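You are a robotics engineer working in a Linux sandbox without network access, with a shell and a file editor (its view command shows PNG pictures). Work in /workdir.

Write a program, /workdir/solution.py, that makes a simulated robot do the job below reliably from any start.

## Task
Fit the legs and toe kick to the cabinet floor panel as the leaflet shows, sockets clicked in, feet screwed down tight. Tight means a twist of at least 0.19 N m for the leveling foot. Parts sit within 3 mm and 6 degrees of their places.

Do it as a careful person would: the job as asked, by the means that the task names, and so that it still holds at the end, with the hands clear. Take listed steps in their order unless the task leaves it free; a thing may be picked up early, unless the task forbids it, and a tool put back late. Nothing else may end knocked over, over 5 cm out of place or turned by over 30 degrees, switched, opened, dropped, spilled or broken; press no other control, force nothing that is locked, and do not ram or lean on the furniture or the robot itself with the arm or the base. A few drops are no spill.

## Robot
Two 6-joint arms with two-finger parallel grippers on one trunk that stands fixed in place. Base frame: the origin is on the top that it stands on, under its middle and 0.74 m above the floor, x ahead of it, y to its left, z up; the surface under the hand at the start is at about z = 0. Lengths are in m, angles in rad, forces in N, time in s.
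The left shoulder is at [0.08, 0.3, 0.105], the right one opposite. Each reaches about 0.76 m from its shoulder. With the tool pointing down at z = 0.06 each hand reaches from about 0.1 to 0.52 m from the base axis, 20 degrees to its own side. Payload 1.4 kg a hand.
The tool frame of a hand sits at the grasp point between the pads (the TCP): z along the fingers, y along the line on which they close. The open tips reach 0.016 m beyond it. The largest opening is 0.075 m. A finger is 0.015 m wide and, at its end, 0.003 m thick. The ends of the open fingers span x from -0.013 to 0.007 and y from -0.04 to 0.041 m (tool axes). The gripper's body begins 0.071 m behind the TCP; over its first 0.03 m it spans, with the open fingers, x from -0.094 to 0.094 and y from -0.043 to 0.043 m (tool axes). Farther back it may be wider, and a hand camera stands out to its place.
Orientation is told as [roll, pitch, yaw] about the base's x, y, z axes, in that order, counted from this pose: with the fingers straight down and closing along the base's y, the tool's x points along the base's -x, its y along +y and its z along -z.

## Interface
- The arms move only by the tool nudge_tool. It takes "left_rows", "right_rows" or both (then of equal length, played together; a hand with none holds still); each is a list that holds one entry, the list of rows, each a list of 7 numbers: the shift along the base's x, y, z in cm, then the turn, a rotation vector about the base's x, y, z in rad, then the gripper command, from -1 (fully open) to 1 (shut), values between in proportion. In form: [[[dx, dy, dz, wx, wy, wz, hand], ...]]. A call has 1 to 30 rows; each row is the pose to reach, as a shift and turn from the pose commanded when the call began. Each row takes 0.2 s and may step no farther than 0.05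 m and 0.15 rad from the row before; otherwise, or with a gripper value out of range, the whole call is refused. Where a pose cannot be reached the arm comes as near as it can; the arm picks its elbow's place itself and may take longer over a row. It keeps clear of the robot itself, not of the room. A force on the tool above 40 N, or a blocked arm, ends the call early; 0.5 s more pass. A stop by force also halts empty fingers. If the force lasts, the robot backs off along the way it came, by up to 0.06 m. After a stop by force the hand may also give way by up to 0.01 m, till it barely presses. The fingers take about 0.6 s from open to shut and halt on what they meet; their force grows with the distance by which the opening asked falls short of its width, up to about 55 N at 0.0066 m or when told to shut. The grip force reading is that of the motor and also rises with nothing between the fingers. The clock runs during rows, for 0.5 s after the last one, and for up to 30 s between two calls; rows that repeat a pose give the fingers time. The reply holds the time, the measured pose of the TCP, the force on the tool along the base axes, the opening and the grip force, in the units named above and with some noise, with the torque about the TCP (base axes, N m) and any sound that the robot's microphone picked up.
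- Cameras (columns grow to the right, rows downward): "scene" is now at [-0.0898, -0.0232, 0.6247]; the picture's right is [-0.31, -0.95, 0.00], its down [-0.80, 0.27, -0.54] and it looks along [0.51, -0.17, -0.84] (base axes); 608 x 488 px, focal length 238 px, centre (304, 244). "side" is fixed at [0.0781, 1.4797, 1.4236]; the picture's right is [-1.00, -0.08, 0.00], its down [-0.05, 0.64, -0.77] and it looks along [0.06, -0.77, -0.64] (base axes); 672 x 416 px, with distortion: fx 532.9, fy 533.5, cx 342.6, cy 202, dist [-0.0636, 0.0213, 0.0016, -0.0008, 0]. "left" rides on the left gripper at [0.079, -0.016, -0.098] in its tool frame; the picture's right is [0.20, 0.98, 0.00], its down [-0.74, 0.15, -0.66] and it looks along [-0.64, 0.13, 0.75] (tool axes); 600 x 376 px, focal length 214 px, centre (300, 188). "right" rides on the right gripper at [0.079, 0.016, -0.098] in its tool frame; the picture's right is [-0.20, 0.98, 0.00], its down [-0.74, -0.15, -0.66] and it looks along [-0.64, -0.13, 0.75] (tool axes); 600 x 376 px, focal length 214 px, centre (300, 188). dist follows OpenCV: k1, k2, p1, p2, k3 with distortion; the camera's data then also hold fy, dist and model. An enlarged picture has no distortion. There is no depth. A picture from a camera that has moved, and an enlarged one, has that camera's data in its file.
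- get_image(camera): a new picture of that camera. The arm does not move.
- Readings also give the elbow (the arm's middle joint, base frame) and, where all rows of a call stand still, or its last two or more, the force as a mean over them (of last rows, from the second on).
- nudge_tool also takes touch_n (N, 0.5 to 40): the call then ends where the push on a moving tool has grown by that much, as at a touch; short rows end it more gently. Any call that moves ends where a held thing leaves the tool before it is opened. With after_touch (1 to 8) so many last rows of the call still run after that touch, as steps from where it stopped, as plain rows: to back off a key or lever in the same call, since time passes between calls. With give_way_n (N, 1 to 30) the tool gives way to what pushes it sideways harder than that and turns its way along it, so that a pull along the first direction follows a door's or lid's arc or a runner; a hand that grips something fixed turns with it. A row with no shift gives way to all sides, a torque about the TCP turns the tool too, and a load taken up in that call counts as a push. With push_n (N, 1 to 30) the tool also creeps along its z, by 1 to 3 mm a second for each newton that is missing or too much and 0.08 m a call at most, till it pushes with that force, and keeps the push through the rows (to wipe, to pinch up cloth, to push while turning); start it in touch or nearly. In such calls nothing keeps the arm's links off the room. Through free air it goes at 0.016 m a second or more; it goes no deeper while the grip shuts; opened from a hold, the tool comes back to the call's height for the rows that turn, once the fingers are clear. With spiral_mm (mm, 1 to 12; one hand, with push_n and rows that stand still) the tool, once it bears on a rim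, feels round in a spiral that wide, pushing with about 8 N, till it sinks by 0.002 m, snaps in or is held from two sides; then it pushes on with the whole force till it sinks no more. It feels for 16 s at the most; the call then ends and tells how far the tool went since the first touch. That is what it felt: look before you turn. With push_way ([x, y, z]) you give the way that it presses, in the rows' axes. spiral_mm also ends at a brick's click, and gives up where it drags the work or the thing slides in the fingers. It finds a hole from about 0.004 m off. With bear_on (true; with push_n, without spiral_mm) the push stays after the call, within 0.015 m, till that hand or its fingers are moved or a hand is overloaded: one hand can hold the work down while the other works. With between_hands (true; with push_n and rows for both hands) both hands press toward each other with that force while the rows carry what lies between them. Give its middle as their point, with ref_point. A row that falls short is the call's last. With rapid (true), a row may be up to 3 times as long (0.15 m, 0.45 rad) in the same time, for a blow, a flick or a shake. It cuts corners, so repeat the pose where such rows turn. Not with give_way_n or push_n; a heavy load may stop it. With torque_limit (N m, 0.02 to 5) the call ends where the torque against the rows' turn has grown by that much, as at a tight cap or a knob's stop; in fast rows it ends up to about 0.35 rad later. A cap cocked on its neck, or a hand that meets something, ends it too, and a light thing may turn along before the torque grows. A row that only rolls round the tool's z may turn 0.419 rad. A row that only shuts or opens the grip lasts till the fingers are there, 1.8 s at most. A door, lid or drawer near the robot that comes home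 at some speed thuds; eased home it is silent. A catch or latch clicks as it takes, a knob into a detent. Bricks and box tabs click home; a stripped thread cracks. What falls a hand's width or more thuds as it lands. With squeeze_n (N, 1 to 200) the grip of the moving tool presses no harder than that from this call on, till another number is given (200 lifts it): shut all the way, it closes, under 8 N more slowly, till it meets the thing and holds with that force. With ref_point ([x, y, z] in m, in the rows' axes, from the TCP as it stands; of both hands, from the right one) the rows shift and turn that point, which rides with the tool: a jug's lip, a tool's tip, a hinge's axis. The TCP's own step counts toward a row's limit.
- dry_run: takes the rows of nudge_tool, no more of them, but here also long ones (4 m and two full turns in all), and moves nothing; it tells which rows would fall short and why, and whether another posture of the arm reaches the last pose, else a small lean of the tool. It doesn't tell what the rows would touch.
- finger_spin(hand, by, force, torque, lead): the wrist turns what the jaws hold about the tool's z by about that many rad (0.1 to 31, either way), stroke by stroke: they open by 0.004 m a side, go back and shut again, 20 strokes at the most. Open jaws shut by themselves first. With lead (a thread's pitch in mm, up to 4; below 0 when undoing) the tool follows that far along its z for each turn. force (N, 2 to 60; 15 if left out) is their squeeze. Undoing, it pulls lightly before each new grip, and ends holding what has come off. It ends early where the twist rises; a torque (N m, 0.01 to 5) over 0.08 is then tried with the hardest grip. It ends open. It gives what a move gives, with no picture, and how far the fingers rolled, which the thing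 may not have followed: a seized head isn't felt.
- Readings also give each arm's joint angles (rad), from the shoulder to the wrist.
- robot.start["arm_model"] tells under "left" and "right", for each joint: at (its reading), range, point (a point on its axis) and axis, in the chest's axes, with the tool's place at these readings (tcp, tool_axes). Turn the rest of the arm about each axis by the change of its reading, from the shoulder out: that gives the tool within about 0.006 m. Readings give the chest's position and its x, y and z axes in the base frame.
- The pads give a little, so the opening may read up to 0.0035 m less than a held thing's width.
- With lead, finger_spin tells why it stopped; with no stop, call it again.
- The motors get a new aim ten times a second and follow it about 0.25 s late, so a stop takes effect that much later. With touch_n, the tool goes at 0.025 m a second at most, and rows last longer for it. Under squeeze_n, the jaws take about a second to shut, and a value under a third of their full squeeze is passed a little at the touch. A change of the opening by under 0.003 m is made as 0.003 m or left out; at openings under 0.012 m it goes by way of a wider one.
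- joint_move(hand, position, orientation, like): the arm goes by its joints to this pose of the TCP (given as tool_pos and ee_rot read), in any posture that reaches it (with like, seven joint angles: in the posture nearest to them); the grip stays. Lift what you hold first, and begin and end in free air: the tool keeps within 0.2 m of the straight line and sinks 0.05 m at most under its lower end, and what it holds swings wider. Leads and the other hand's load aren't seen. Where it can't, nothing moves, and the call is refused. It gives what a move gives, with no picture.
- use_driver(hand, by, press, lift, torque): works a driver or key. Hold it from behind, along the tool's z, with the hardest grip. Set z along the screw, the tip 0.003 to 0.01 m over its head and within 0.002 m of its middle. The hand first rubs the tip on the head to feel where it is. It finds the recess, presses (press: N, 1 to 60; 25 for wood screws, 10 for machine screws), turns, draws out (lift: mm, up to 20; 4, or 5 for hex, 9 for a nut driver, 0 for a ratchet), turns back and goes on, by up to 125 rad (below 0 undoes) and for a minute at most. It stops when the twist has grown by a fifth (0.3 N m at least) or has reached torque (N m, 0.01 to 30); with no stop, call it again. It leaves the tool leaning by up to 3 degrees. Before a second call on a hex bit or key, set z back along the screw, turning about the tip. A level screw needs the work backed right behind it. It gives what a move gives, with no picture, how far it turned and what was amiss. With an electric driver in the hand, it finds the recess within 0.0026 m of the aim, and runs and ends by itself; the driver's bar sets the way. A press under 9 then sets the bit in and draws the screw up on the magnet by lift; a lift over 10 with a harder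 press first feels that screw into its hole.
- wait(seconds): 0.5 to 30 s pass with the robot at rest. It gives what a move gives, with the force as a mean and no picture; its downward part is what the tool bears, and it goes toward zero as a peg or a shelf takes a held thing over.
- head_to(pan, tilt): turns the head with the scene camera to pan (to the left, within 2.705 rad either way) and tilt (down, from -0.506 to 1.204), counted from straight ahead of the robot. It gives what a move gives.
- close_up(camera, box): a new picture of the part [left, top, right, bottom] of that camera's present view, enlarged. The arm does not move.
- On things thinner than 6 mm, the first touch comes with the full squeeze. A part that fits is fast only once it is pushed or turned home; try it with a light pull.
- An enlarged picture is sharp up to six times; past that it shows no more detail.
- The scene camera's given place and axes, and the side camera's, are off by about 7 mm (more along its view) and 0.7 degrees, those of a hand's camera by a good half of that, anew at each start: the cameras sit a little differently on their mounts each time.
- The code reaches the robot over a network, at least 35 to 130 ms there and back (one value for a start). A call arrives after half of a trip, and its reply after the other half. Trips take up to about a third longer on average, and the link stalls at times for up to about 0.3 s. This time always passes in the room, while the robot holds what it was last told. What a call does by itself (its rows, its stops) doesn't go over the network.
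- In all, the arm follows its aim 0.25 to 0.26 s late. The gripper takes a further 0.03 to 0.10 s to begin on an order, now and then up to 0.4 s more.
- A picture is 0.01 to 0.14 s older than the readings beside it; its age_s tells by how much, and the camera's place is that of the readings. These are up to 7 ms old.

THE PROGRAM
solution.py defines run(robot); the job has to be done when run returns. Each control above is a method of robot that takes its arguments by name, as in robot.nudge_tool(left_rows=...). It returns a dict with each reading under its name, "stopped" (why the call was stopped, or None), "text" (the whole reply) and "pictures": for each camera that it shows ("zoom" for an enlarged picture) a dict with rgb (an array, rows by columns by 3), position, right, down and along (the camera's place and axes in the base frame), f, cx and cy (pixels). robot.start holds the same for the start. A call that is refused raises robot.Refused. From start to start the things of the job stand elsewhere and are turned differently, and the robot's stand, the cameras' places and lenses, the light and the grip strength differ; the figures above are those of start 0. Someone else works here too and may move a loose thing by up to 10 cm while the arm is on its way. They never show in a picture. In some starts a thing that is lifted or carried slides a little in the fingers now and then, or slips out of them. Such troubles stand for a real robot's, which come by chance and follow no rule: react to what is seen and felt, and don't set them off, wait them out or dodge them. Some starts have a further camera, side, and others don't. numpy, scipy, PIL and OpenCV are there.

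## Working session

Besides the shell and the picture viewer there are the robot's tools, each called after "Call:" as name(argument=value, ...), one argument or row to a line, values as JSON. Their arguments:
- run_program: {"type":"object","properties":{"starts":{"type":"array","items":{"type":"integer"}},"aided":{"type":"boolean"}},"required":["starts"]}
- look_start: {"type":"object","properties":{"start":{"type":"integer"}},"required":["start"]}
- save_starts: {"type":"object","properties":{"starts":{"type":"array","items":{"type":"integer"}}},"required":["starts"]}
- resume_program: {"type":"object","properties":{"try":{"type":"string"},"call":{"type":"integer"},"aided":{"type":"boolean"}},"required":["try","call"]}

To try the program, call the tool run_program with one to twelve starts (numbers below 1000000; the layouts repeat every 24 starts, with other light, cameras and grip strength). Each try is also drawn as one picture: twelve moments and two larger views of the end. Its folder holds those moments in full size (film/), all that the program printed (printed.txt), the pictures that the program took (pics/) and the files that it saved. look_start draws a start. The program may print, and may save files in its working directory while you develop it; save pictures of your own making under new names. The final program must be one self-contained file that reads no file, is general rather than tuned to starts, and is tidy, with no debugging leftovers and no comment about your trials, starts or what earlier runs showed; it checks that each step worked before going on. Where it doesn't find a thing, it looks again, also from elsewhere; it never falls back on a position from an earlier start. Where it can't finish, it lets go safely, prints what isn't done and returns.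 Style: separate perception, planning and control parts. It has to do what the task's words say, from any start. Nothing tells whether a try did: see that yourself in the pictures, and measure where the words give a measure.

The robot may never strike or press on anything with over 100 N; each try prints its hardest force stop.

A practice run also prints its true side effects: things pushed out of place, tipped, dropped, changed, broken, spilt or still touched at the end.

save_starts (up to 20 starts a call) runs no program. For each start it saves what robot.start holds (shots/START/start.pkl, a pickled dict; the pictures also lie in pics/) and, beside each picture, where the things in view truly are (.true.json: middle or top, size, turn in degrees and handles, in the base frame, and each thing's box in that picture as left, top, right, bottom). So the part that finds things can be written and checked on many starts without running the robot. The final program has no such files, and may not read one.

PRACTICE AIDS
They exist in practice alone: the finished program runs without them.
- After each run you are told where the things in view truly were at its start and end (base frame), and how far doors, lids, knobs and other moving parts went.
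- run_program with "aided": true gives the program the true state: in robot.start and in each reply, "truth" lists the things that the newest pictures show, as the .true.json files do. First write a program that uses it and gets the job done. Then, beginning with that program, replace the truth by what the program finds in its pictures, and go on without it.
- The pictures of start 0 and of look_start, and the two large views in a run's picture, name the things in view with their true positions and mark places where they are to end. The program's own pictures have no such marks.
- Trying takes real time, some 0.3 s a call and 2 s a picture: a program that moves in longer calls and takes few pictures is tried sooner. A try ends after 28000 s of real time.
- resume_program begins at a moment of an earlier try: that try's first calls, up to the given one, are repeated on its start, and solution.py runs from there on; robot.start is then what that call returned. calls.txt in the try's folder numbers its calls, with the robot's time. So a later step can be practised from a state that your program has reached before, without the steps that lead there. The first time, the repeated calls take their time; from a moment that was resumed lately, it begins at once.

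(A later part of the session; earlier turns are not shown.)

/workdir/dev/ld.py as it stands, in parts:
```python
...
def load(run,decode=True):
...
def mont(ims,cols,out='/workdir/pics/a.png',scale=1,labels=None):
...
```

```bash
cd /workdir; cat src/80_job.py; cat src/70_control.py
```

```text
# ======================================================================================
# The job
# ======================================================================================

class Seat:
    """Where a part belongs: on the panel at this offset, or at this offset from the part in another seat.

    It slides in by the depth, of which the lead-in is tried without feeling.
    """

    def __init__(self, kind, offset, depth, under=None, lead_in=7 * MM, clicks=False):
        self.kind, self.offset, self.depth, self.under, self.lead_in = kind, offset, depth, under, lead_in
        self.clicks, self.part, self.unchecked_by, self.done = clicks, None, None, False
        self.guided = X if kind is BOARD else X + Y

    @property
    def on_panel(self):
        return self.offset if self.under is None else self.under.part.pose.value @ self.offset

    def holds(self, off):
        """Whether a part that is off its place by this step counts as fitted.  The board's weight tips it outward."""
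        if self.kind is BOARD:
            return np.all(abs(off) < np.r_[np.array([4, 1.6, 6]) * MM, np.array([2, 6, 1.5]) * DEG])
        turned_away = self.kind is CLIP and abs(off[5]) > 3.5 * DEG
        return self.clicks or length(off[:3]) < 2.5 * MM and length(off[3:5]) < 4 * DEG and not turned_away


def leaflet_seats():
    """The seats in the leaflet's order."""
    thread_top = POST_SHOULDER + THREAD_LENGTH
    sockets = [Seat(SOCKET, shift(*hole, PANEL_TOP - SOCKET_SPIGOT), SOCKET_SPIGOT, lead_in=2.5 * MM, clicks=True)
               for hole in HOLES]
    clips = [Seat(CLIP, shift(*hole, FLANGE_TOP), BARREL, lead_in=2.5 * MM) for hole in HOLES[:2]]
    posts = [Seat(POST, shift(z=SOCKET_FLANGE_TOP), BARREL, socket) for socket in sockets]
    board = Seat(BOARD, shift(HOLES[0][0] + CLIP_SLOT, 0, FLANGE_TOP + CLIP_FLOOR), CLIP_HEIGHT - CLIP_FLOOR)
    feet = [Seat(FOOT, shift(z=thread_top), POST_HEIGHT - thread_top, post) for post in posts]
    return sockets + clips + posts + [board] + feet


class Job:
    def __init__(self, robot):
        self.robot, self.scene, self.seats = robot, Scene(robot.start), leaflet_seats()
        self.arms = {hand: Arm(robot, self.scene, hand) for hand in HANDS}
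        self.carry, self.unsearched = None, np.ones(len(CELLS))
        for hand in HANDS:
            view = View(self.scene, hand, robot.start["pictures"][hand])
            view.calibrate_mount()
        self.picture = view.picture

    # ---- finding things

    def observe(self, arm, subject=None):
        """Takes a wide picture, refits what is known and looks for the rest.  Returns what was seen."""
        scene, view = self.scene, arm.look()
        seen = view.track_all(subject)
        for thing in seen:
            if thing is scene.panel and 2 <= thing.misses < 5:
                thing.loosen(9 * thing.leeway())
            elif thing.misses >= 2 and not thing.fitted and not thing.held:
                note("FORGET", thing.kind.name, thing.frame[:3, 3])  #DEV
                thing.forget()
        if scene.missing():
            self.unsearched[view.find_missing()] *= 0.2
        return seen

    def go_to_viewpoint(self, options):
        """Takes a hand to the best of these viewpoints that it can get to, and returns its arm."""
        for _, hand, posture in sorted(options, key=lambda option: -option[0])[:6]:
            arm = self.arms[hand]
            self.scene.viewpoints[hand] = self.scene.viewpoints[hand][-5:] + [posture]
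            with contextlib.suppress(Setback):
                self.make_way(arm)
                arm.travel(posture, extra=[(UNSEEN, pose())], opening=None if arm.load else MAX_OPENING)
                return arm
            arm.get_clear()
        raise Setback("no hand gets to a viewpoint")

    def look_over(self, wanted):
        """Observes with the hand that can see the most of the cells that it is wanted for."""
        options = [viewpoints_on_cells(self.scene, hand, self.picture, cells) for hand, cells in wanted.items()]
        return self.observe(self.go_to_viewpoint(itertools.chain(*options)))

    def look_at_ends(self, board):
        """Only its ends tell where the board is along its length.  Returns whether it was seen."""
        along, seen = np.r_[board.pose.value[:3, 1], 0, 0, 0], []
        board.loosen(np.outer(along, along) * (4 * MM) ** 2)
        for turn in (0, np.pi):
            options = [viewpoints_on_end(self.scene, hand, self.picture, board.frame @ spin(turn)) for hand in HANDS]
            if any(options):
                arm = self.go_to_viewpoint(itertools.chain(*options))
                self.observe(arm, board)
            if any(options) and board.known:
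                view = arm.look(zoom_on=apply(board.frame @ spin(turn), BOARD_END.corners))
                seen.append(view.track_all(board)[board])
        return any(seen)

    def survey(self, enough, tries):
        """Looks over the table from ever new viewpoints till enough() is known."""
        reach = {hand: length(CELLS[:, :2] - self.scene.arms[hand].chain.base) for hand in HANDS}
        shared = np.all([distance < 0.55 for distance in reach.values()], axis=0)
        ahead = np.clip(0.3 + CELLS[:, 0] / 0.15, 0.1, 1) * np.clip((0.75 - abs(CELLS[:, 1])) / 0.3, 0, 1)
        self.unsearched[:] = 1.0
        for _ in range(tries):
            if enough():
                return
            wanted = ahead * (1.0 + shared) * self.unsearched * self.scene.likely_cells()
            while self.scene.glimpses:
                thing, frame = self.scene.glimpses.popitem()
                wanted += 8.0 * (not thing.known) * (abs(thing.shape.distance(apply(inverse(frame), CELLS))) < 0.05)
            self.look_over({hand: wanted * (reach[hand] < 0.6) for hand in HANDS})
            note_scene(self.scene)  #DEV

    def calibrate(self):
        """Finds the panel and has each hand look at it from several sides, which tells the errors of both arms."""
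        panel, untaught = self.scene.panel, self.scene.estimate.save()
        self.survey(lambda: panel.known, 12)
        seen = []
        for hand in 3 * HANDS:
            if panel.known:
                on_panel = PANEL.shape.distance(apply(inverse(panel.frame), CELLS)) < 0.02
                seen.append(self.look_over({hand: 1.0 * on_panel}).get(panel))
        note("calibrated", seen)  #DEV
        self.scene.calibrated = seen.count(True) >= 4 and seen.count(False) <= 1
        if not self.scene.calibrated:
            panel.forget()
            self.scene.estimate.restore(untaught)
            raise Setback("the panel can't be found")

    def take_stock(self):
        """Finds everything before a hand goes low, since what isn't known can't be kept clear of."""
        self.survey(lambda: not self.scene.missing(), 14)
        if self.scene.missing():
            raise Setback(f"the {self.scene.missing()[0].kind.name} can't be found")

    def inspect(self, arm, thing, closely=True):
        """Looks at a part that the hand is about to take."""
        seen = self.observe(arm, thing).get(thing, False)
        if thing.known and (closely or seen is False):
            view = arm.look(zoom_on=apply(thing.frame, thing.kind.shape.corners))
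            seen = view.track(thing) or seen
            if seen and thing.kind in (SOCKET, CLIP):
                view.find_spin(thing)
        if seen is False and not thing.fitted:
            thing.forget()
            raise Setback(f"the {thing.kind.name} is not where it was")
        if thing.kind is CLIP and not thing.spin_known:
            raise Setback(f"the picture doesn't tell how the {thing.kind.name} is turned")

    def look_at_load(self, arm):
        """Refits the held part, which may have slid in the fingers, and what lies below it."""
        thing = arm.load
        thing.loosen(0.12 ** 2 * thing.leeway())
        wide = self.observe(arm, thing)
        corners = apply(thing.frame, thing.shape.corners)
        view = arm.look(zoom_on=np.vstack([corners, corners - 0.03 * Z]))
        if (view.track_all(thing)[thing] or wide[thing]) is False and not view.track(thing, leeway=2.5):
            raise Setback(f"the {thing.kind.name} doesn't sit in the fingers as it did")
        if not thing.spin_known:
            view.find_spin(thing)
        if not thing.spin_known:
            raise Setback(f"the picture doesn't tell how the {thing.kind.name} is turned")
        if wide.get(self.scene.panel) is False:
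            raise Setback("the panel is not where it was")

    # ---- carrying

    def park(self, arm):
        side = np.sign(arm.chain.base[1])
        posture = arm.model.postures(tool_over(arm.model, side * 50 * DEG, 0.2, 0.2, 20 * DEG))
        if length(arm.model.angles - posture) > 0.1:
            arm.travel(posture, extra=[(UNSEEN, pose())])

    def make_way(self, arm):
        self.park(next(other for other in self.arms.values() if other is not arm))

    def vetted(self, kind, planner, *arguments):
        """Plans anew till the robot agrees that it can get to the plan's poses."""
        for _ in range(25):
            plan = planner(self.scene, *arguments)
            if plan is None:
                break
            if all(self.arms[plan.hand].can_reach(tool, kind.rise, push) for tool, push in zip(plan.tools, plan.pushes)):
                return plan
        raise Unreachable(f"no hand can do this with the {kind.name}")

    def pick(self, carry):
        arm, thing, kind = self.arms[carry.hand], carry.thing, carry.thing.kind
        if kind is BOARD and thing.in_stand and not self.look_at_ends(thing):
            thing.forget()
            raise Setback(f"the {kind.name} is not where it was")
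        self.make_way(arm)
        arm.travel(arm.postures(raised(thing.frame @ carry.grip, kind.rise)), opening=jaw_opening(kind))
        self.inspect(arm, thing)
        carry = self.vetted(kind, plan_carry, carry.hand, thing, carry.goal, carry.final)
        hover = raised(thing.frame @ carry.grip, kind.rise)
        if length(difference(hover, arm.model.frame) * np.repeat([1, 0.05], 3)) > 0.012:
            arm.travel(arm.postures(hover))
        arm.descend(raised(thing.frame @ carry.grip, 0.5 * kind.rise), 0.5 * kind.rise)
        self.inspect(arm, thing, closely=False)
        for _ in range(3):
            miss = arm.descend(thing.frame @ carry.grip, 0.5 * kind.rise)
            note("pick miss", 1e3 * miss, 1e3 * arm.trail)  #DEV
            if length(miss[:2]) < 2 * MM and abs(miss[2]) < 2.2 * MM or miss[2] > 0.01:
                break
        if length(miss[:3]) > 5 * MM:
            raise Setback(f"the fingers don't get round the {kind.name}")
        arm.set_grip(1.0)
        note("gripped", arm.model.opening, kind.width)  #DEV
        if not arm.holds(kind):
            thing.loosen(thing.leeway())
            raise Setback(f"the fingers missed the {kind.name}")
        if thing.in_stand:
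            self.scene.empty_stands.append((STANDS[kind], thing.frame))
        thing.put(arm.model, centred(inverse(arm.model.frame) @ thing.frame, kind), np.zeros((6, 6)))
        thing.loosen(0.35 ** 2 * thing.leeway() + variances([0.4 * MM] * 3, [0.8 * DEG] * 3))
        arm.load, self.carry = thing, carry
        arm.rise(kind.rise + 3 * MM)

    def bring_over(self, arm, goal):
        """Brings the held part over the pose that goal() gives.  Returns the turn with which it is to go there."""
        thing = arm.load
        self.make_way(arm)
        if not thing.spin_known:
            self.look_at_load(arm)
        carry = self.vetted(thing.kind, plan_carry, arm.hand, thing, goal())
        turn = inverse(goal()) @ carry.goal
        arm.travel(arm.postures(raised(carry.goal, thing.kind.rise) @ carry.grip))
        self.look_at_load(arm)
        return turn

    def let_go(self, arm, parent, frame, spread):
        thing = arm.load
        arm.load = self.carry = None
        thing.put(parent, frame, spread)
        arm.set_grip(grip_command(jaw_opening(thing.kind)))
        arm.rise(thing.kind.rise + 3 * MM)

    def set_down(self, arm, stop):
        thing = arm.load
        turn = self.bring_over(arm, lambda: stop)
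        arm.descend(raised(stop @ turn, 8 * MM) @ inverse(thing.pose.value))
        arm.descend(raised(stop @ turn, -3 * MM) @ inverse(thing.pose.value), free=False)
        self.let_go(arm, None, shift(*thing.frame[:2, 3], stop[2, 3]) @ spin(heading(thing.frame)), lying(1.5 * MM, 2 * DEG))

    def drag(self, plan):
        arm, clip = self.arms[plan.hand], plan.thing
        self.make_way(arm)
        arm.set_grip(grip_command(plan.OPENING))
        arm.travel(arm.postures(raised(plan.tools[0], CLIP.rise)))
        self.inspect(arm, clip)
        tool = pose(plan.tools[0][:3, :3], (clip.frame @ plan.grip)[:3, 3])
        arm.descend(raised(tool, 0.02))
        arm.descend(tool)
        arm.move(shift(*1.25 * plan.run) @ tool, pace=0.005)
        clip.put(None, shift(*plan.run) @ clip.frame, lying(6 * MM, 2 * DEG))
        clip.spin_known = False
        arm.move(shift(*plan.run) @ tool)
        arm.rise(CLIP.rise)
        self.inspect(arm, clip)

    # ---- assembling

    def fetch(self, seat):
        """Gets a part for the seat into a hand that can bring it there."""
        scene = self.scene
        for _ in range(6):
            if self.carry and self.carry.final:
                return
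            if self.carry:
                self.set_down(self.arms[self.carry.hand], self.carry.goal)
            self.survey(lambda: scene.panel.known and scene.loose(seat.kind), 14)
            if not (scene.panel.known and scene.loose(seat.kind)):
                raise Setback(f"the {seat.kind.name if scene.panel.known else 'panel'} can't be found")
            goal = scene.panel.frame @ seat.on_panel
            in_the_way = [thing for thing in scene.loose(seat.kind) if length(thing.frame[:2, 3] - goal[:2, 3]) < 0.045]
            try:
                carry = self.vetted(seat.kind, plan_fitting, in_the_way or scene.loose(seat.kind), goal)
            except Unreachable:
                for thing in scene.loose(seat.kind):
                    thing.forget()
                raise
            if isinstance(carry, Drag):
                note("DRAG", carry.hand, carry.thing.frame[:3, 3], carry.run, carry.cost, rotvec(carry.tools[0][:3, :3] @ TOOL_DOWN) / DEG)  #DEV
                self.drag(carry)
                continue
            note("CARRY", carry.hand, seat.kind.name, carry.thing.frame[:3, 3], carry.goal[:3, 3], carry.final, carry.cost, rotvec(carry.grip[:3, :3] @ TOOL_DOWN) / DEG)  #DEV
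            self.pick(carry)
        raise Setback(f"the {seat.kind.name} gets no nearer to its place")

    def fit(self, seat):
        panel = self.scene.panel
        self.fetch(seat)
        arm, thing = self.arms[self.carry.hand], self.carry.thing
        self.survey(lambda: panel.known, 14)
        turn = self.bring_over(arm, lambda: panel.frame @ seat.on_panel)
        Joint(arm, seat, turn, lambda: self.look_at_load(arm)).make()
        place, thing.fitted, seat.part, seat.unchecked_by = seat.on_panel @ turn, True, thing, arm
        if thing.kind is BOARD:
            tipped = nudged(place, np.r_[-1 * MM * Z, 3 * DEG * Y])
            self.let_go(arm, panel, tipped, variances(0.7 * MM, 0, 0.7 * MM, 0.2 * DEG, 1.5 * DEG, 0.2 * DEG))
        else:
            self.let_go(arm, panel, place, variances([0.5 * MM] * 3, [0.5 * DEG] * 2, 2 * DEG))

    def check(self, seat):
        """Looks whether a part that was let go sits in its place."""
        arm, thing = seat.unchecked_by, seat.part
        if thing.kind is BOARD:
            self.look_at_ends(thing)
        else:
            self.inspect(arm, thing, closely=thing.kind is CLIP)
        places = seat.on_panel @ spin(np.arange(0, 2 * np.pi - 1e-6, thing.kind.period))
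        off = min(difference(thing.pose.value, places), key=lambda step: abs(step[5]))
        note("FITTED", thing.kind.name, 1e3 * off)  #DEV
        seat.unchecked_by = None
        if not seat.holds(off):
            thing.fitted, seat.part = False, None
            raise Setback(f"the {thing.kind.name} doesn't sit in its place")

    def screw_down(self, seat):
        foot = seat.part
        foot.pose.value = shift(*foot.pose.value[:3, 3])
        strokes = self.vetted(FOOT, plan_strokes, foot)
        arm = self.arms[strokes.hand]
        thread = Thread(arm, foot, strokes)
        self.make_way(arm)
        arm.travel(arm.postures(raised(thread.tools(0.0), 0.02)), opening=thread.GAP)
        self.inspect(arm, foot, closely=False)
        arm.move(thread.tools(0.0))
        thread.tighten()
        arm.rise(0.022)

    def recover(self, put_down):
        """After a setback: gets each hand clear, and finds out whether it still holds its part."""
        for arm in self.arms.values():
            if arm.load and not arm.holds(arm.load.kind):
                note("LOST", arm.load.kind.name, arm.model.opening)  #DEV
                arm.load.forget()
                arm.load = self.carry = None
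            if not arm.load and arm.grip > 0.9:
                arm.set_grip(grip_command(arm.model.opening + 0.02))
            arm.trail = USUAL_TRAIL
            arm.get_clear()
            if arm.load and put_down and arm.load.kind is not BOARD:
                self.carry = self.vetted(arm.load.kind, plan_putting_down, arm.hand, arm.load)

    def persist(self, step, attempts=10):
        """Tries a step till it works, ever more ready to try it another way.  Returns whether it did."""
        stuck = False
        for attempt in range(attempts):
            try:
                if attempt:
                    self.recover(put_down=stuck or attempt % 3 == 0)
                self.scene.whim = 0.5 * attempt
                checkpoint(self)  #DEV
                step()
                return True
            except (Setback, self.robot.Refused, ArithmeticError, LookupError, TypeError, ValueError, cv2.error) as setback:
                note("SETBACK", setback, "" if isinstance(setback, Setback) else __import__("traceback").format_exc())  #DEV
                print(f"Setback: {str(setback)[:90]}")
                stuck = isinstance(setback, Unreachable) and not stuck
        return False

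    def complete(self, seat):
        if seat.part is None:
            self.fit(seat)
        if seat.unchecked_by:
            self.check(seat)
        if seat.kind is FOOT:
            self.screw_down(seat)
        seat.done = True

    def assemble(self):
        if not self.persist(self.calibrate, 4):
            return
        self.persist(self.take_stock, 4)
        for seat in self.seats:
            if not self.persist(lambda: self.complete(seat)):
                return

    def withdraw(self):
        """Puts down what a hand still holds, and takes both hands away."""
        self.recover(put_down=True)
        if self.carry and not self.carry.final:
            self.set_down(self.arms[self.carry.hand], self.carry.goal)
        for arm in self.arms.values():
            self.park(arm)


def centred(frame, kind):
    """The pose in the tool's frame that a part takes when the closing pads square and centre it."""
    if kind is BOARD:
        normal = frame[:3, 0] * np.sign(frame[1, 0])
        turn = np.cross(normal, Y)
    else:
        turn = np.cross(frame[:3, 2], frame[:3, 2] * (1, 0, 1))
    held_at = apply(frame, kind.grip_height * Z)[0] * (1, 0, 1)
    return pose(rot(turn) @ frame[:3, :3], held_at) @ shift(z=-kind.grip_height)


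def run(robot):
    robot = Logged(robot)  #DEV
    job = Job(robot)
    job.assemble()
    job.persist(job.withdraw, 4)
    undone = [seat.kind.name for seat in job.seats if not seat.done]
    print("Not fitted: " + ", ".join(undone) if undone else "All parts are fitted and the feet are tight.")


# ======================================================================================
# Control: one arm
# ======================================================================================

USUAL_TRAIL = np.r_[3 * MM * Z, 0, 0, 0]
TRAIL_STEP = np.repeat([8 * MM, 1.5 * DEG], 3)


class Arm:
    """Moves one arm.  Its joints are springs with friction: they trail their aims, and push as far as these lead."""

    STIFFNESS = np.array([80, 80, 80, 10, 10, 10])
    SHAKE = np.outer([1, 0, -0.8, 0, 0.6, 0, -0.4, 0], [0.010, 0, 0, 0, 0.018, 0.016])

    def __init__(self, robot, scene, hand):
        self.robot, self.scene, self.hand, self.model = robot, scene, hand, scene.arms[hand]
        self.chain, self.aim = self.model.chain, self.model.angles
        self.grip, self.load, self.heard, self.adrift = -1.0, None, "", False
        self.trail, self.twist = USUAL_TRAIL, 0.0

    def take(self, reply):
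        rotation = Rotation.from_euler("xyz", reply[self.hand + "_ee_rot"]).as_matrix() @ TOOL_DOWN
        self.model.read(self.chain.backward(pose(rotation, reply[self.hand + "_tool_pos"])))
        self.model.opening, self.twist = reply[self.hand + "_width"], reply[self.hand + "_ft_torque"][2]
        self.heard += " ".join(line for line in reply["text"].splitlines() if line.startswith("heard"))
        self.reply = reply  #DEV

    def rows(self, aims):
        steps = difference(self.chain.forward(aims), self.chain.forward(self.aim)) * np.repeat([100, 1], 3)
        return {self.hand + "_rows": [np.c_[steps, np.full(len(steps), self.grip)].tolist()]}

    def can_reach(self, tool, rise, force):
        """Asks the robot, where the hand gets near its body, whether it will come down to this pose and push there."""
        postures = self.model.postures(raised(tool, np.array([0, -0.02, rise])))
        postures = np.vstack([postures, self.pushing(tool, 1.1 * force)]) if force else postures
        space = Space(self.scene, self.hand, MAX_OPENING, alone=True)
        for posture in postures[space.own_gap(*arm_spheres(self.model, postures, space.on_tool)) < 0.025]:
            if "no clear posture" in self.robot.dry_run(**self.rows(np.linspace(self.aim, posture, 9)[1:]))["text"]:
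                self.scene.refusals[self.hand].append(postures[0])
                note("REFUSED", self.hand, tool[:3, 3], postures[0])  #DEV
                return False
        return True

    def send(self, aims, grip=None):
        """Plays a row for each aim, and more where the step to it is too long."""
        aims, self.grip = self.spaced(aims, 0.045, at_least=1), self.grip if grip is None else grip
        for batch in np.array_split(aims, 1 + (len(aims) - 1) // 30):
            reply = self.robot.nudge_tool(**self.rows(batch))
            self.take(reply)
            note_move(self, None)  #DEV
            short = re.search(r"out of reach.*?\(row (\d+): (.*?);", reply["text"])
            if reply["stopped"]:
                self.aim, self.adrift = self.model.angles, False
                raise Stopped(reply["stopped"])
            if short:
                self.aim, self.adrift = np.vstack([self.aim, batch])[int(short[1]) - 1:][:2].mean(axis=0), True
                self.scene.refusals[self.hand].append(self.model.angles)
                raise Stopped(short[2])
            self.aim = batch[-1]

    def anchor(self):
        """Rows count from the pose last commanded.  After one fell short that is unknown, so this commands one outright."""
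        angles, tool = self.model.angles, self.chain.forward(self.model.angles)
        orientation = Rotation.from_matrix(tool[:3, :3] @ TOOL_DOWN).as_euler("xyz")
        with contextlib.suppress(self.robot.Refused):
            self.take(self.robot.joint_move(hand=self.hand, position=tool[:3, 3].tolist(),
                                            orientation=orientation.tolist(), like=np.insert(angles, 2, 0.0).tolist()))
            self.aim, self.adrift = angles, False
            note_move(self, "ANCHOR")  #DEV

    def spaced(self, aims, pace, at_least=0):
        """Aims along straight moves of the joints through these, with the tool going at most so far in a row."""
        fine = np.vstack([self.aim] + [np.linspace(a, b, 9)[1:] for a, b in zip([self.aim, *aims], aims)])
        tools = self.chain.forward(fine)
        steps = difference(tools[1:], tools[:-1])
        rows = np.maximum(length(steps[:, :3]) / pace, length(steps[:, 3:]) / 0.135).reshape(-1, 8) + 1e-9
        if at_least:
            rows *= np.ceil(rows.sum(axis=1, keepdims=True)) / rows.sum(axis=1, keepdims=True)
        rows = np.r_[0, np.cumsum(rows)]
        marks = np.linspace(0, rows[-1], 1 + max(1, int(np.ceil(rows[-1] - 1e-6))))[1:]
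        return np.transpose([np.interp(marks, rows, joint) for joint in fine.T])

    def postures(self, tools):
        postures = self.model.postures(tools)
        if not np.isfinite(postures).all() or self.chain.slack(postures).min() < -0.1:
            raise Setback("out of reach")
        return postures

    def travel(self, goal, extra=(), opening=None):
        """Goes round the obstacles to a posture."""
        space = Space(self.scene, self.hand, max(self.model.opening, opening or 0), self.load, extra=extra, slide=SLIDE)
        for via in space.path(goal, self.scene.random):
            self.send(self.spaced([via], 0.035), None if opening is None else grip_command(opening))
        if self.adrift:
            self.anchor()

    def move(self, tool, pace=0.015):
        """Moves the tool straight to a pose."""
        start = self.model.frame
        step = difference(tool, start)
        shares = np.linspace(0, 1, 2 + int(length(step[:3]) / 0.015 + length(step[3:]) / 0.2))[1:]
        self.send(self.spaced(self.postures(nudged(start, np.outer(shares, step))), pace))

    def rise(self, height):
        self.move(raised(self.model.frame, height))

    def get_clear(self):
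        """Rises, as far as the arm can, till the hand and its load are off everything."""
        heights = np.arange(0, 0.081, 0.008)
        postures = self.model.postures(raised(self.model.frame, heights))
        gaps = Space(self.scene, self.hand, self.model.opening, self.load, alone=True).clearances(postures).min(axis=1)
        reachable = np.minimum.accumulate(self.chain.slack(postures)) > 0
        best = np.argmax(np.minimum(gaps, 0.012) * reachable + reachable + (gaps < 0.012) * 0.01 * heights)
        if best:
            self.rise(heights[best] + 2 * MM)

    def descend(self, tool, height=0.02, free=True):
        """Comes straight down on a pose from so high above it, and returns by how much it missed.

        A fading shake at the top frees the joints that hardly turn on the way down.  If the way is free, how far
        the tool trails is learnt for the next time.
        """
        aimed = nudged(tool, -self.trail)
        way = self.postures(raised(aimed, np.linspace(height, 0, 2 + int(height / 0.008))))
        below = (aimed[2, 3] + height - self.model.frame[2, 3]) > 0.008
        lift = [self.postures(raised(self.model.frame, 0.008))] if below else []
        self.send(np.vstack([*lift, way[0], way[0] + self.SHAKE, way[1:]]))
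        miss = difference(self.model.frame, tool)
        learnt = free * np.clip(np.repeat([0.7, 0.5], 3) * miss, -TRAIL_STEP, TRAIL_STEP)
        self.trail = np.clip(self.trail + learnt, -2 * TRAIL_STEP, 2 * TRAIL_STEP)
        return miss

    def lower(self, tool):
        """Carries a downward stroke on to a pose."""
        heights = np.linspace(self.model.frame[2, 3] - tool[2, 3], 0, 5)[1:]
        self.send(self.postures(raised(nudged(tool, -self.trail), heights)))

    def pushing(self, tools, force, sideways=np.zeros(3)):
        """Aims at which the tool, held at these poses, pushes down with this force and so much sideways."""
        postures = self.postures(tools)
        tool, axes, joints = self.chain.frames(postures)
        levers = np.cross(axes, apply(tool, [self.load.pose.value[:3, 3] if self.load else PAD]) - joints)
        push = sideways - np.multiply.outer(force, Z)
        return postures + (levers @ push[..., None])[..., 0] / self.STIFFNESS

    def holds(self, kind):
        return -5 * MM < self.model.opening - kind.width < 2.5 * MM

    def set_grip(self, command):
        self.send(np.array([self.aim] * 2), command)

    def look(self, zoom_on=None):
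        """A picture from this hand's camera; enlarged, if points in the room are given to zoom on."""
        if zoom_on is None:
            return View(self.scene, self.hand, self.robot.get_image(camera=self.hand)["pictures"][self.hand])
        whole = self.robot.start["pictures"][self.hand]
        size = np.array(whole["rgb"].shape[1::-1])
        points = apply(inverse(self.model.frame @ self.model.mount.value), zoom_on)
        pixels = points[:, :2] / points[:, 2:] * whole["f"] + (whole["cx"], whole["cy"])
        half = size / 2 * np.clip(((np.ptp(pixels, axis=0) + 20) / size).max(), 0.3, 1.0)
        middle = np.clip((pixels.min(axis=0) + pixels.max(axis=0)) / 2, half, size - half)
        box = np.r_[middle - half, middle + half].astype(int).tolist()
        return View(self.scene, self.hand, self.robot.close_up(camera=self.hand, box=box)["pictures"]["zoom"])


def grip_command(opening):
    return float(np.clip(1 - 2 * opening / MAX_OPENING, -1, 1))
```

```bash
cd /workdir; cat dev/ld.py dev/v.py dev/hooks.py build.sh; ls shots | head -50; ls runs | tail -50
```

```text
import pickle, cv2, numpy as np, glob
np.set_printoptions(precision=4,suppress=True,linewidth=160)
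def load(run,decode=True):
    out=[]; f=open(glob.glob(f'/workdir/runs/{run}/log.pkl')[0],'rb')
    while True:
        try: e=pickle.load(f)
        except Exception: break
        if decode:
            for p in e[3]['pictures'].values(): p['rgb']=cv2.imdecode(p['rgb'],1)
        out.append(e)
    return out
def mont(ims,cols,out='/workdir/pics/a.png',scale=1,labels=None):
    ims=[cv2.resize(i,None,fx=scale,fy=scale,interpolation=cv2.INTER_AREA if scale<1 else cv2.INTER_CUBIC) for i in ims]
    ims=[i if i.ndim==3 else np.dstack([i]*3) for i in ims]
    h=max(i.shape[0] for i in ims); w=max(i.shape[1] for i in ims)
    W=np.zeros((h*((len(ims)+cols-1)//cols),w*cols,3),np.uint8)
    for j,i in enumerate(ims):
        W[j//cols*h:j//cols*h+i.shape[0],j%cols*w:j%cols*w+i.shape[1]]=i
        if labels: cv2.putText(W,str(labels[j]),(j%cols*w+3,j//cols*h+14),0,0.5,(255,255,0),1)
    cv2.imwrite(out,W[...,::-1])
import sys; from ld import *
L=load(sys.argv[1]); ns=[int(a) for a in sys.argv[3:]]
P=[(e[0],list(e[3]['pictures'].values())[0]['rgb']) for e in L if e[1] in('get_image','close_up') and (not ns or e[0] in ns)]
c=int(sys.argv[2]); mont([p[1] for p in P],c,scale=min(1,2.7/c),labels=[p[0] for p in P])

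# ---------------- dev hooks ----------------
import pickle, time
class DEVS: out=None; truth=[]; n=0; draw=None; t0=time.time(); log=None
class Logged:
    def __init__(s,robot):
        s.r=robot; s.start=robot.start; s.Refused=robot.Refused; DEVS.t0=time.time()
        DEVS.log=open('log.pkl','wb'); DEVS.out=open('out.txt','w'); s.dump('start',{},robot.start,0)
        np.set_printoptions(precision=2,suppress=True,linewidth=190)
    def dump(s,name,kw,r,dt):
        d=dict(r); d['pictures']={c:{k:(v if k!='rgb' else cv2.imencode('.jpg',v,[1,97,cv2.IMWRITE_JPEG_SAMPLING_FACTOR,cv2.IMWRITE_JPEG_SAMPLING_FACTOR_444])[1]) for k,v in p.items()} for c,p in (r.get('pictures') or {}).items()}
        if r.get('truth'): DEVS.truth=r['truth']
        pickle.dump((DEVS.n,name,kw,d,dt),DEVS.log); DEVS.log.flush()
    def __getattr__(s,name):
        if name.startswith('__') or name=='r': raise AttributeError(name)
        def f(**kw):
            t=time.time(); DEVS.n+=1; r=getattr(s.r,name)(**kw); s.dump(name,kw,r,time.time()-t); return r
        return f
def note(*a): print("[%d %.0fs]"%(DEVS.n,time.time()-DEVS.t0),*a,file=DEVS.out,flush=True)
NAMES={'floor panel':('base floor','cabinet floor panel')}
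def truth_of(kind,frame):
    c=apply(frame,kind.shape.middle)[0]
    ts=[t for t in DEVS.truth if t['name'] in NAMES.get(kind.name,(kind.name,))]
    if not ts: return ''
    t=min(ts,key=lambda t:length(np.array(t['centre'])-c))
    return 'err %s yaw %.1f tilt %s/%.1f'%(np.round(1e3*(c-t['centre']),1),wrapped(heading(frame)/DEG-90-t['yaw'],min(180,kind.period/DEG)),t.get('tilt'),lean(frame)/DEG)
def note_fit(tag,view,thing,m,extra,frame=None):
    if m is None: return note('   ',tag,thing.kind.name,None)
    W=view.camera@m.frame
    if tag!='try' or m.quality>0.35: note('   ',tag,thing.kind.name,'q %.2f n %d s %.1f'%(m.quality,m.count,m.surprise),'d %.2f'%length(m.frame[:3,3]),np.round(1e3*W[:3,3]).astype(int),extra,truth_of(thing.kind,W))
    if DEVS.draw: DEVS.draw(tag,view,thing,m,extra)
def note_scene(scene):
    note('missing',[t.kind.name for t in scene.missing()])
def note_move(arm,opt):
    r=arm.reply; h=arm.hand
    note('  move',h,'t %.1f'%r['t'],'tool',np.round(1e3*arm.model.frame[:3,3],1),'lead',np.round(1e3*(arm.aim-arm.model.angles)).astype(int),'F',r[h+'_contact_force'],'T',r[h+'_ft_torque'],'w',r[h+'_width'],opt or '',('STOP '+r['stopped'][11:75]) if r['stopped'] else '',*[l for l in r['text'].split('\n') if not l.startswith(('left','right','chest','head','t:','stopped','truth'))])
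POST_STAND,BOARD_STAND=STANDS[POST],STANDS[BOARD]
def _names():
    g=globals(); d={id(v):k for k,v in g.items() if isinstance(v,(type,Kind,Shape)) and getattr(v,'__module__',None)==Kind.__module__}
    return d
def checkpoint(job,**more):
    names=_names()
    class P(pickle.Pickler):
        def persistent_id(s,o):
            if isinstance(o,Logged): return 'ROBOT'
            if isinstance(o,Picture): return 'PICTURE'
            return names.get(id(o))
    with open('ck_%d.pkl'%DEVS.n,'wb') as f: P(f).dump((job,more,DEVS.n,job.arms['left'].robot.start['pictures']['left']['f']))
    note('checkpoint',DEVS.n,list(more))
def restore(robot,run,n):
    start=pickle.load(open('/workdir/runs/%s/log.pkl'%run,'rb'))[3]
    for p in start['pictures'].values(): p['rgb']=cv2.imdecode(p['rgb'],1)
    class R:
        def __getattr__(s,k): return start if k=='start' else getattr(robot,k)
    lg=Logged(R())
    class U(pickle.Unpickler):
        def persistent_load(s,k): return lg if k=='ROBOT' else Picture.of(start['pictures']['right']) if k=='PICTURE' else globals()[k]
    job,more,DEVS.n,_=U(open('/workdir/runs/%s/ck_%d.pkl'%(run,n),'rb')).load()
    return job,more
def wrench(arm):
    h=arm.hand; W=np.r_[arm.reply[h+'_contact_force'],arm.reply[h+'_ft_torque']]
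    tool,axes,joints=arm.chain.frames(arm.model.angles); J=np.c_[np.cross(axes,tool[:3,3]-joints),axes]
    return J@W
def true_near(kind,p):
    ts=[t for t in DEVS.truth if t['name'] in NAMES.get(kind.name,(kind.name,))]
    return min(ts,key=lambda t:length(np.array(t['centre'])-p)) if ts else None
def refresh(job):
    old=job.seats; job.seats=leaflet_seats()
    for a,b in zip(old,job.seats): b.part,b.done,b.unchecked_by=a.part,a.done,getattr(a,'unchecked_by',None)
def go_on(robot,run,n):
    job,more=restore(robot,run,n); refresh(job)
    for seat in job.seats:
        if not seat.done:
            if not job.persist(lambda: job.complete(seat)): break
    job.persist(job.withdraw,4); print([s.kind.name for s in job.seats if not s.done])
#!/bin/bash
# ./build.sh [final]
cd /workdir
if [ "$1" = final ]; then cat src/*.py | grep -v '#DEV' > solution.py; else cat src/*.py dev/hooks.py $1 > solution.py; fi
python -c "import ast;ast.parse(open('solution.py').read())" && wc -l solution.py
0
1
10
11
12
13
14
15
16
17
18
19
2
20
21
22
23
3
4
5
6
7
8
9
031_start1
032_start1
033_start0
033_start11
033_start2
033_start5
034_start1
035_start0
035_start11
035_start2
035_start4
035_start5
035_start9
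036_start24
036_start25
036_start26
036_start27
036_start30
036_start32
036_start33
036_start35
036_start37
036_start39
036_start40
036_start46
037_start51
037_start52
037_start53
037_start54
037_start55
037_start58
037_start60
037_start61
037_start62
037_start65
037_start66
037_start67
038_start67
039_start48
039_start49
039_start50
039_start56
039_start59
039_start68
039_start69
039_start71
039_start75
039_start76
039_start89
039_start91
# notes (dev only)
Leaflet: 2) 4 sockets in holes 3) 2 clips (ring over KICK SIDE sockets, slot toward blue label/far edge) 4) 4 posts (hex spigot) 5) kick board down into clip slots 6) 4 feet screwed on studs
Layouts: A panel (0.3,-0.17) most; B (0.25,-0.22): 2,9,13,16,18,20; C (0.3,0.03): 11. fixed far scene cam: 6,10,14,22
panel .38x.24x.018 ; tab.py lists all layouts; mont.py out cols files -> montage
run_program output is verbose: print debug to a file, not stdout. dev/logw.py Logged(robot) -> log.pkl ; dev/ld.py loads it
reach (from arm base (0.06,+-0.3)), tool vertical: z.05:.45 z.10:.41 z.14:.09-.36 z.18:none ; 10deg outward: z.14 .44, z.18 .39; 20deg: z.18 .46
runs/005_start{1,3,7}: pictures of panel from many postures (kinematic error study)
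panel frame (x toward kick side): holes x=-0.075,+0.055 y=+-0.135 r=.0173 ; blue label x .099-.119 y +-.1
kin error model that fits to .4mm/.1deg: base pose 6 (sd 8mm,1deg) + joint offsets (wrist ~2.5deg, others .7deg) + cam mount (4mm,.4deg) + small sag (dev/g3.py)
TCP is 0.044 off the roll joint axis (tool +x); body x in [-.094,0], camera on +x side. Plan: joint EKF (arm calib + part poses) w/ edge fitting, hand cams only; analytic IK + grasp search + regrasp for handover
```

```bash
cd /workdir/dev; cat > wb.py <<'E'
import glob,pickle,cv2,numpy as np
from ld import mont
ims=[];labs=[]
fs=sorted(glob.glob('/workdir/runs/03[679]_*/log.pkl'))
for f in fs:
    st=pickle.load(open(f,'rb'))[3]
    for h in('left','right'):
        ims.append(cv2.imdecode(st['pictures'][h]['rgb'],1)); labs.append(f.split('/')[-2][9:]+h[0])
mont(ims,10,scale=0.33,labels=labs)
E
python wb.py
```

```text
(no output)
```

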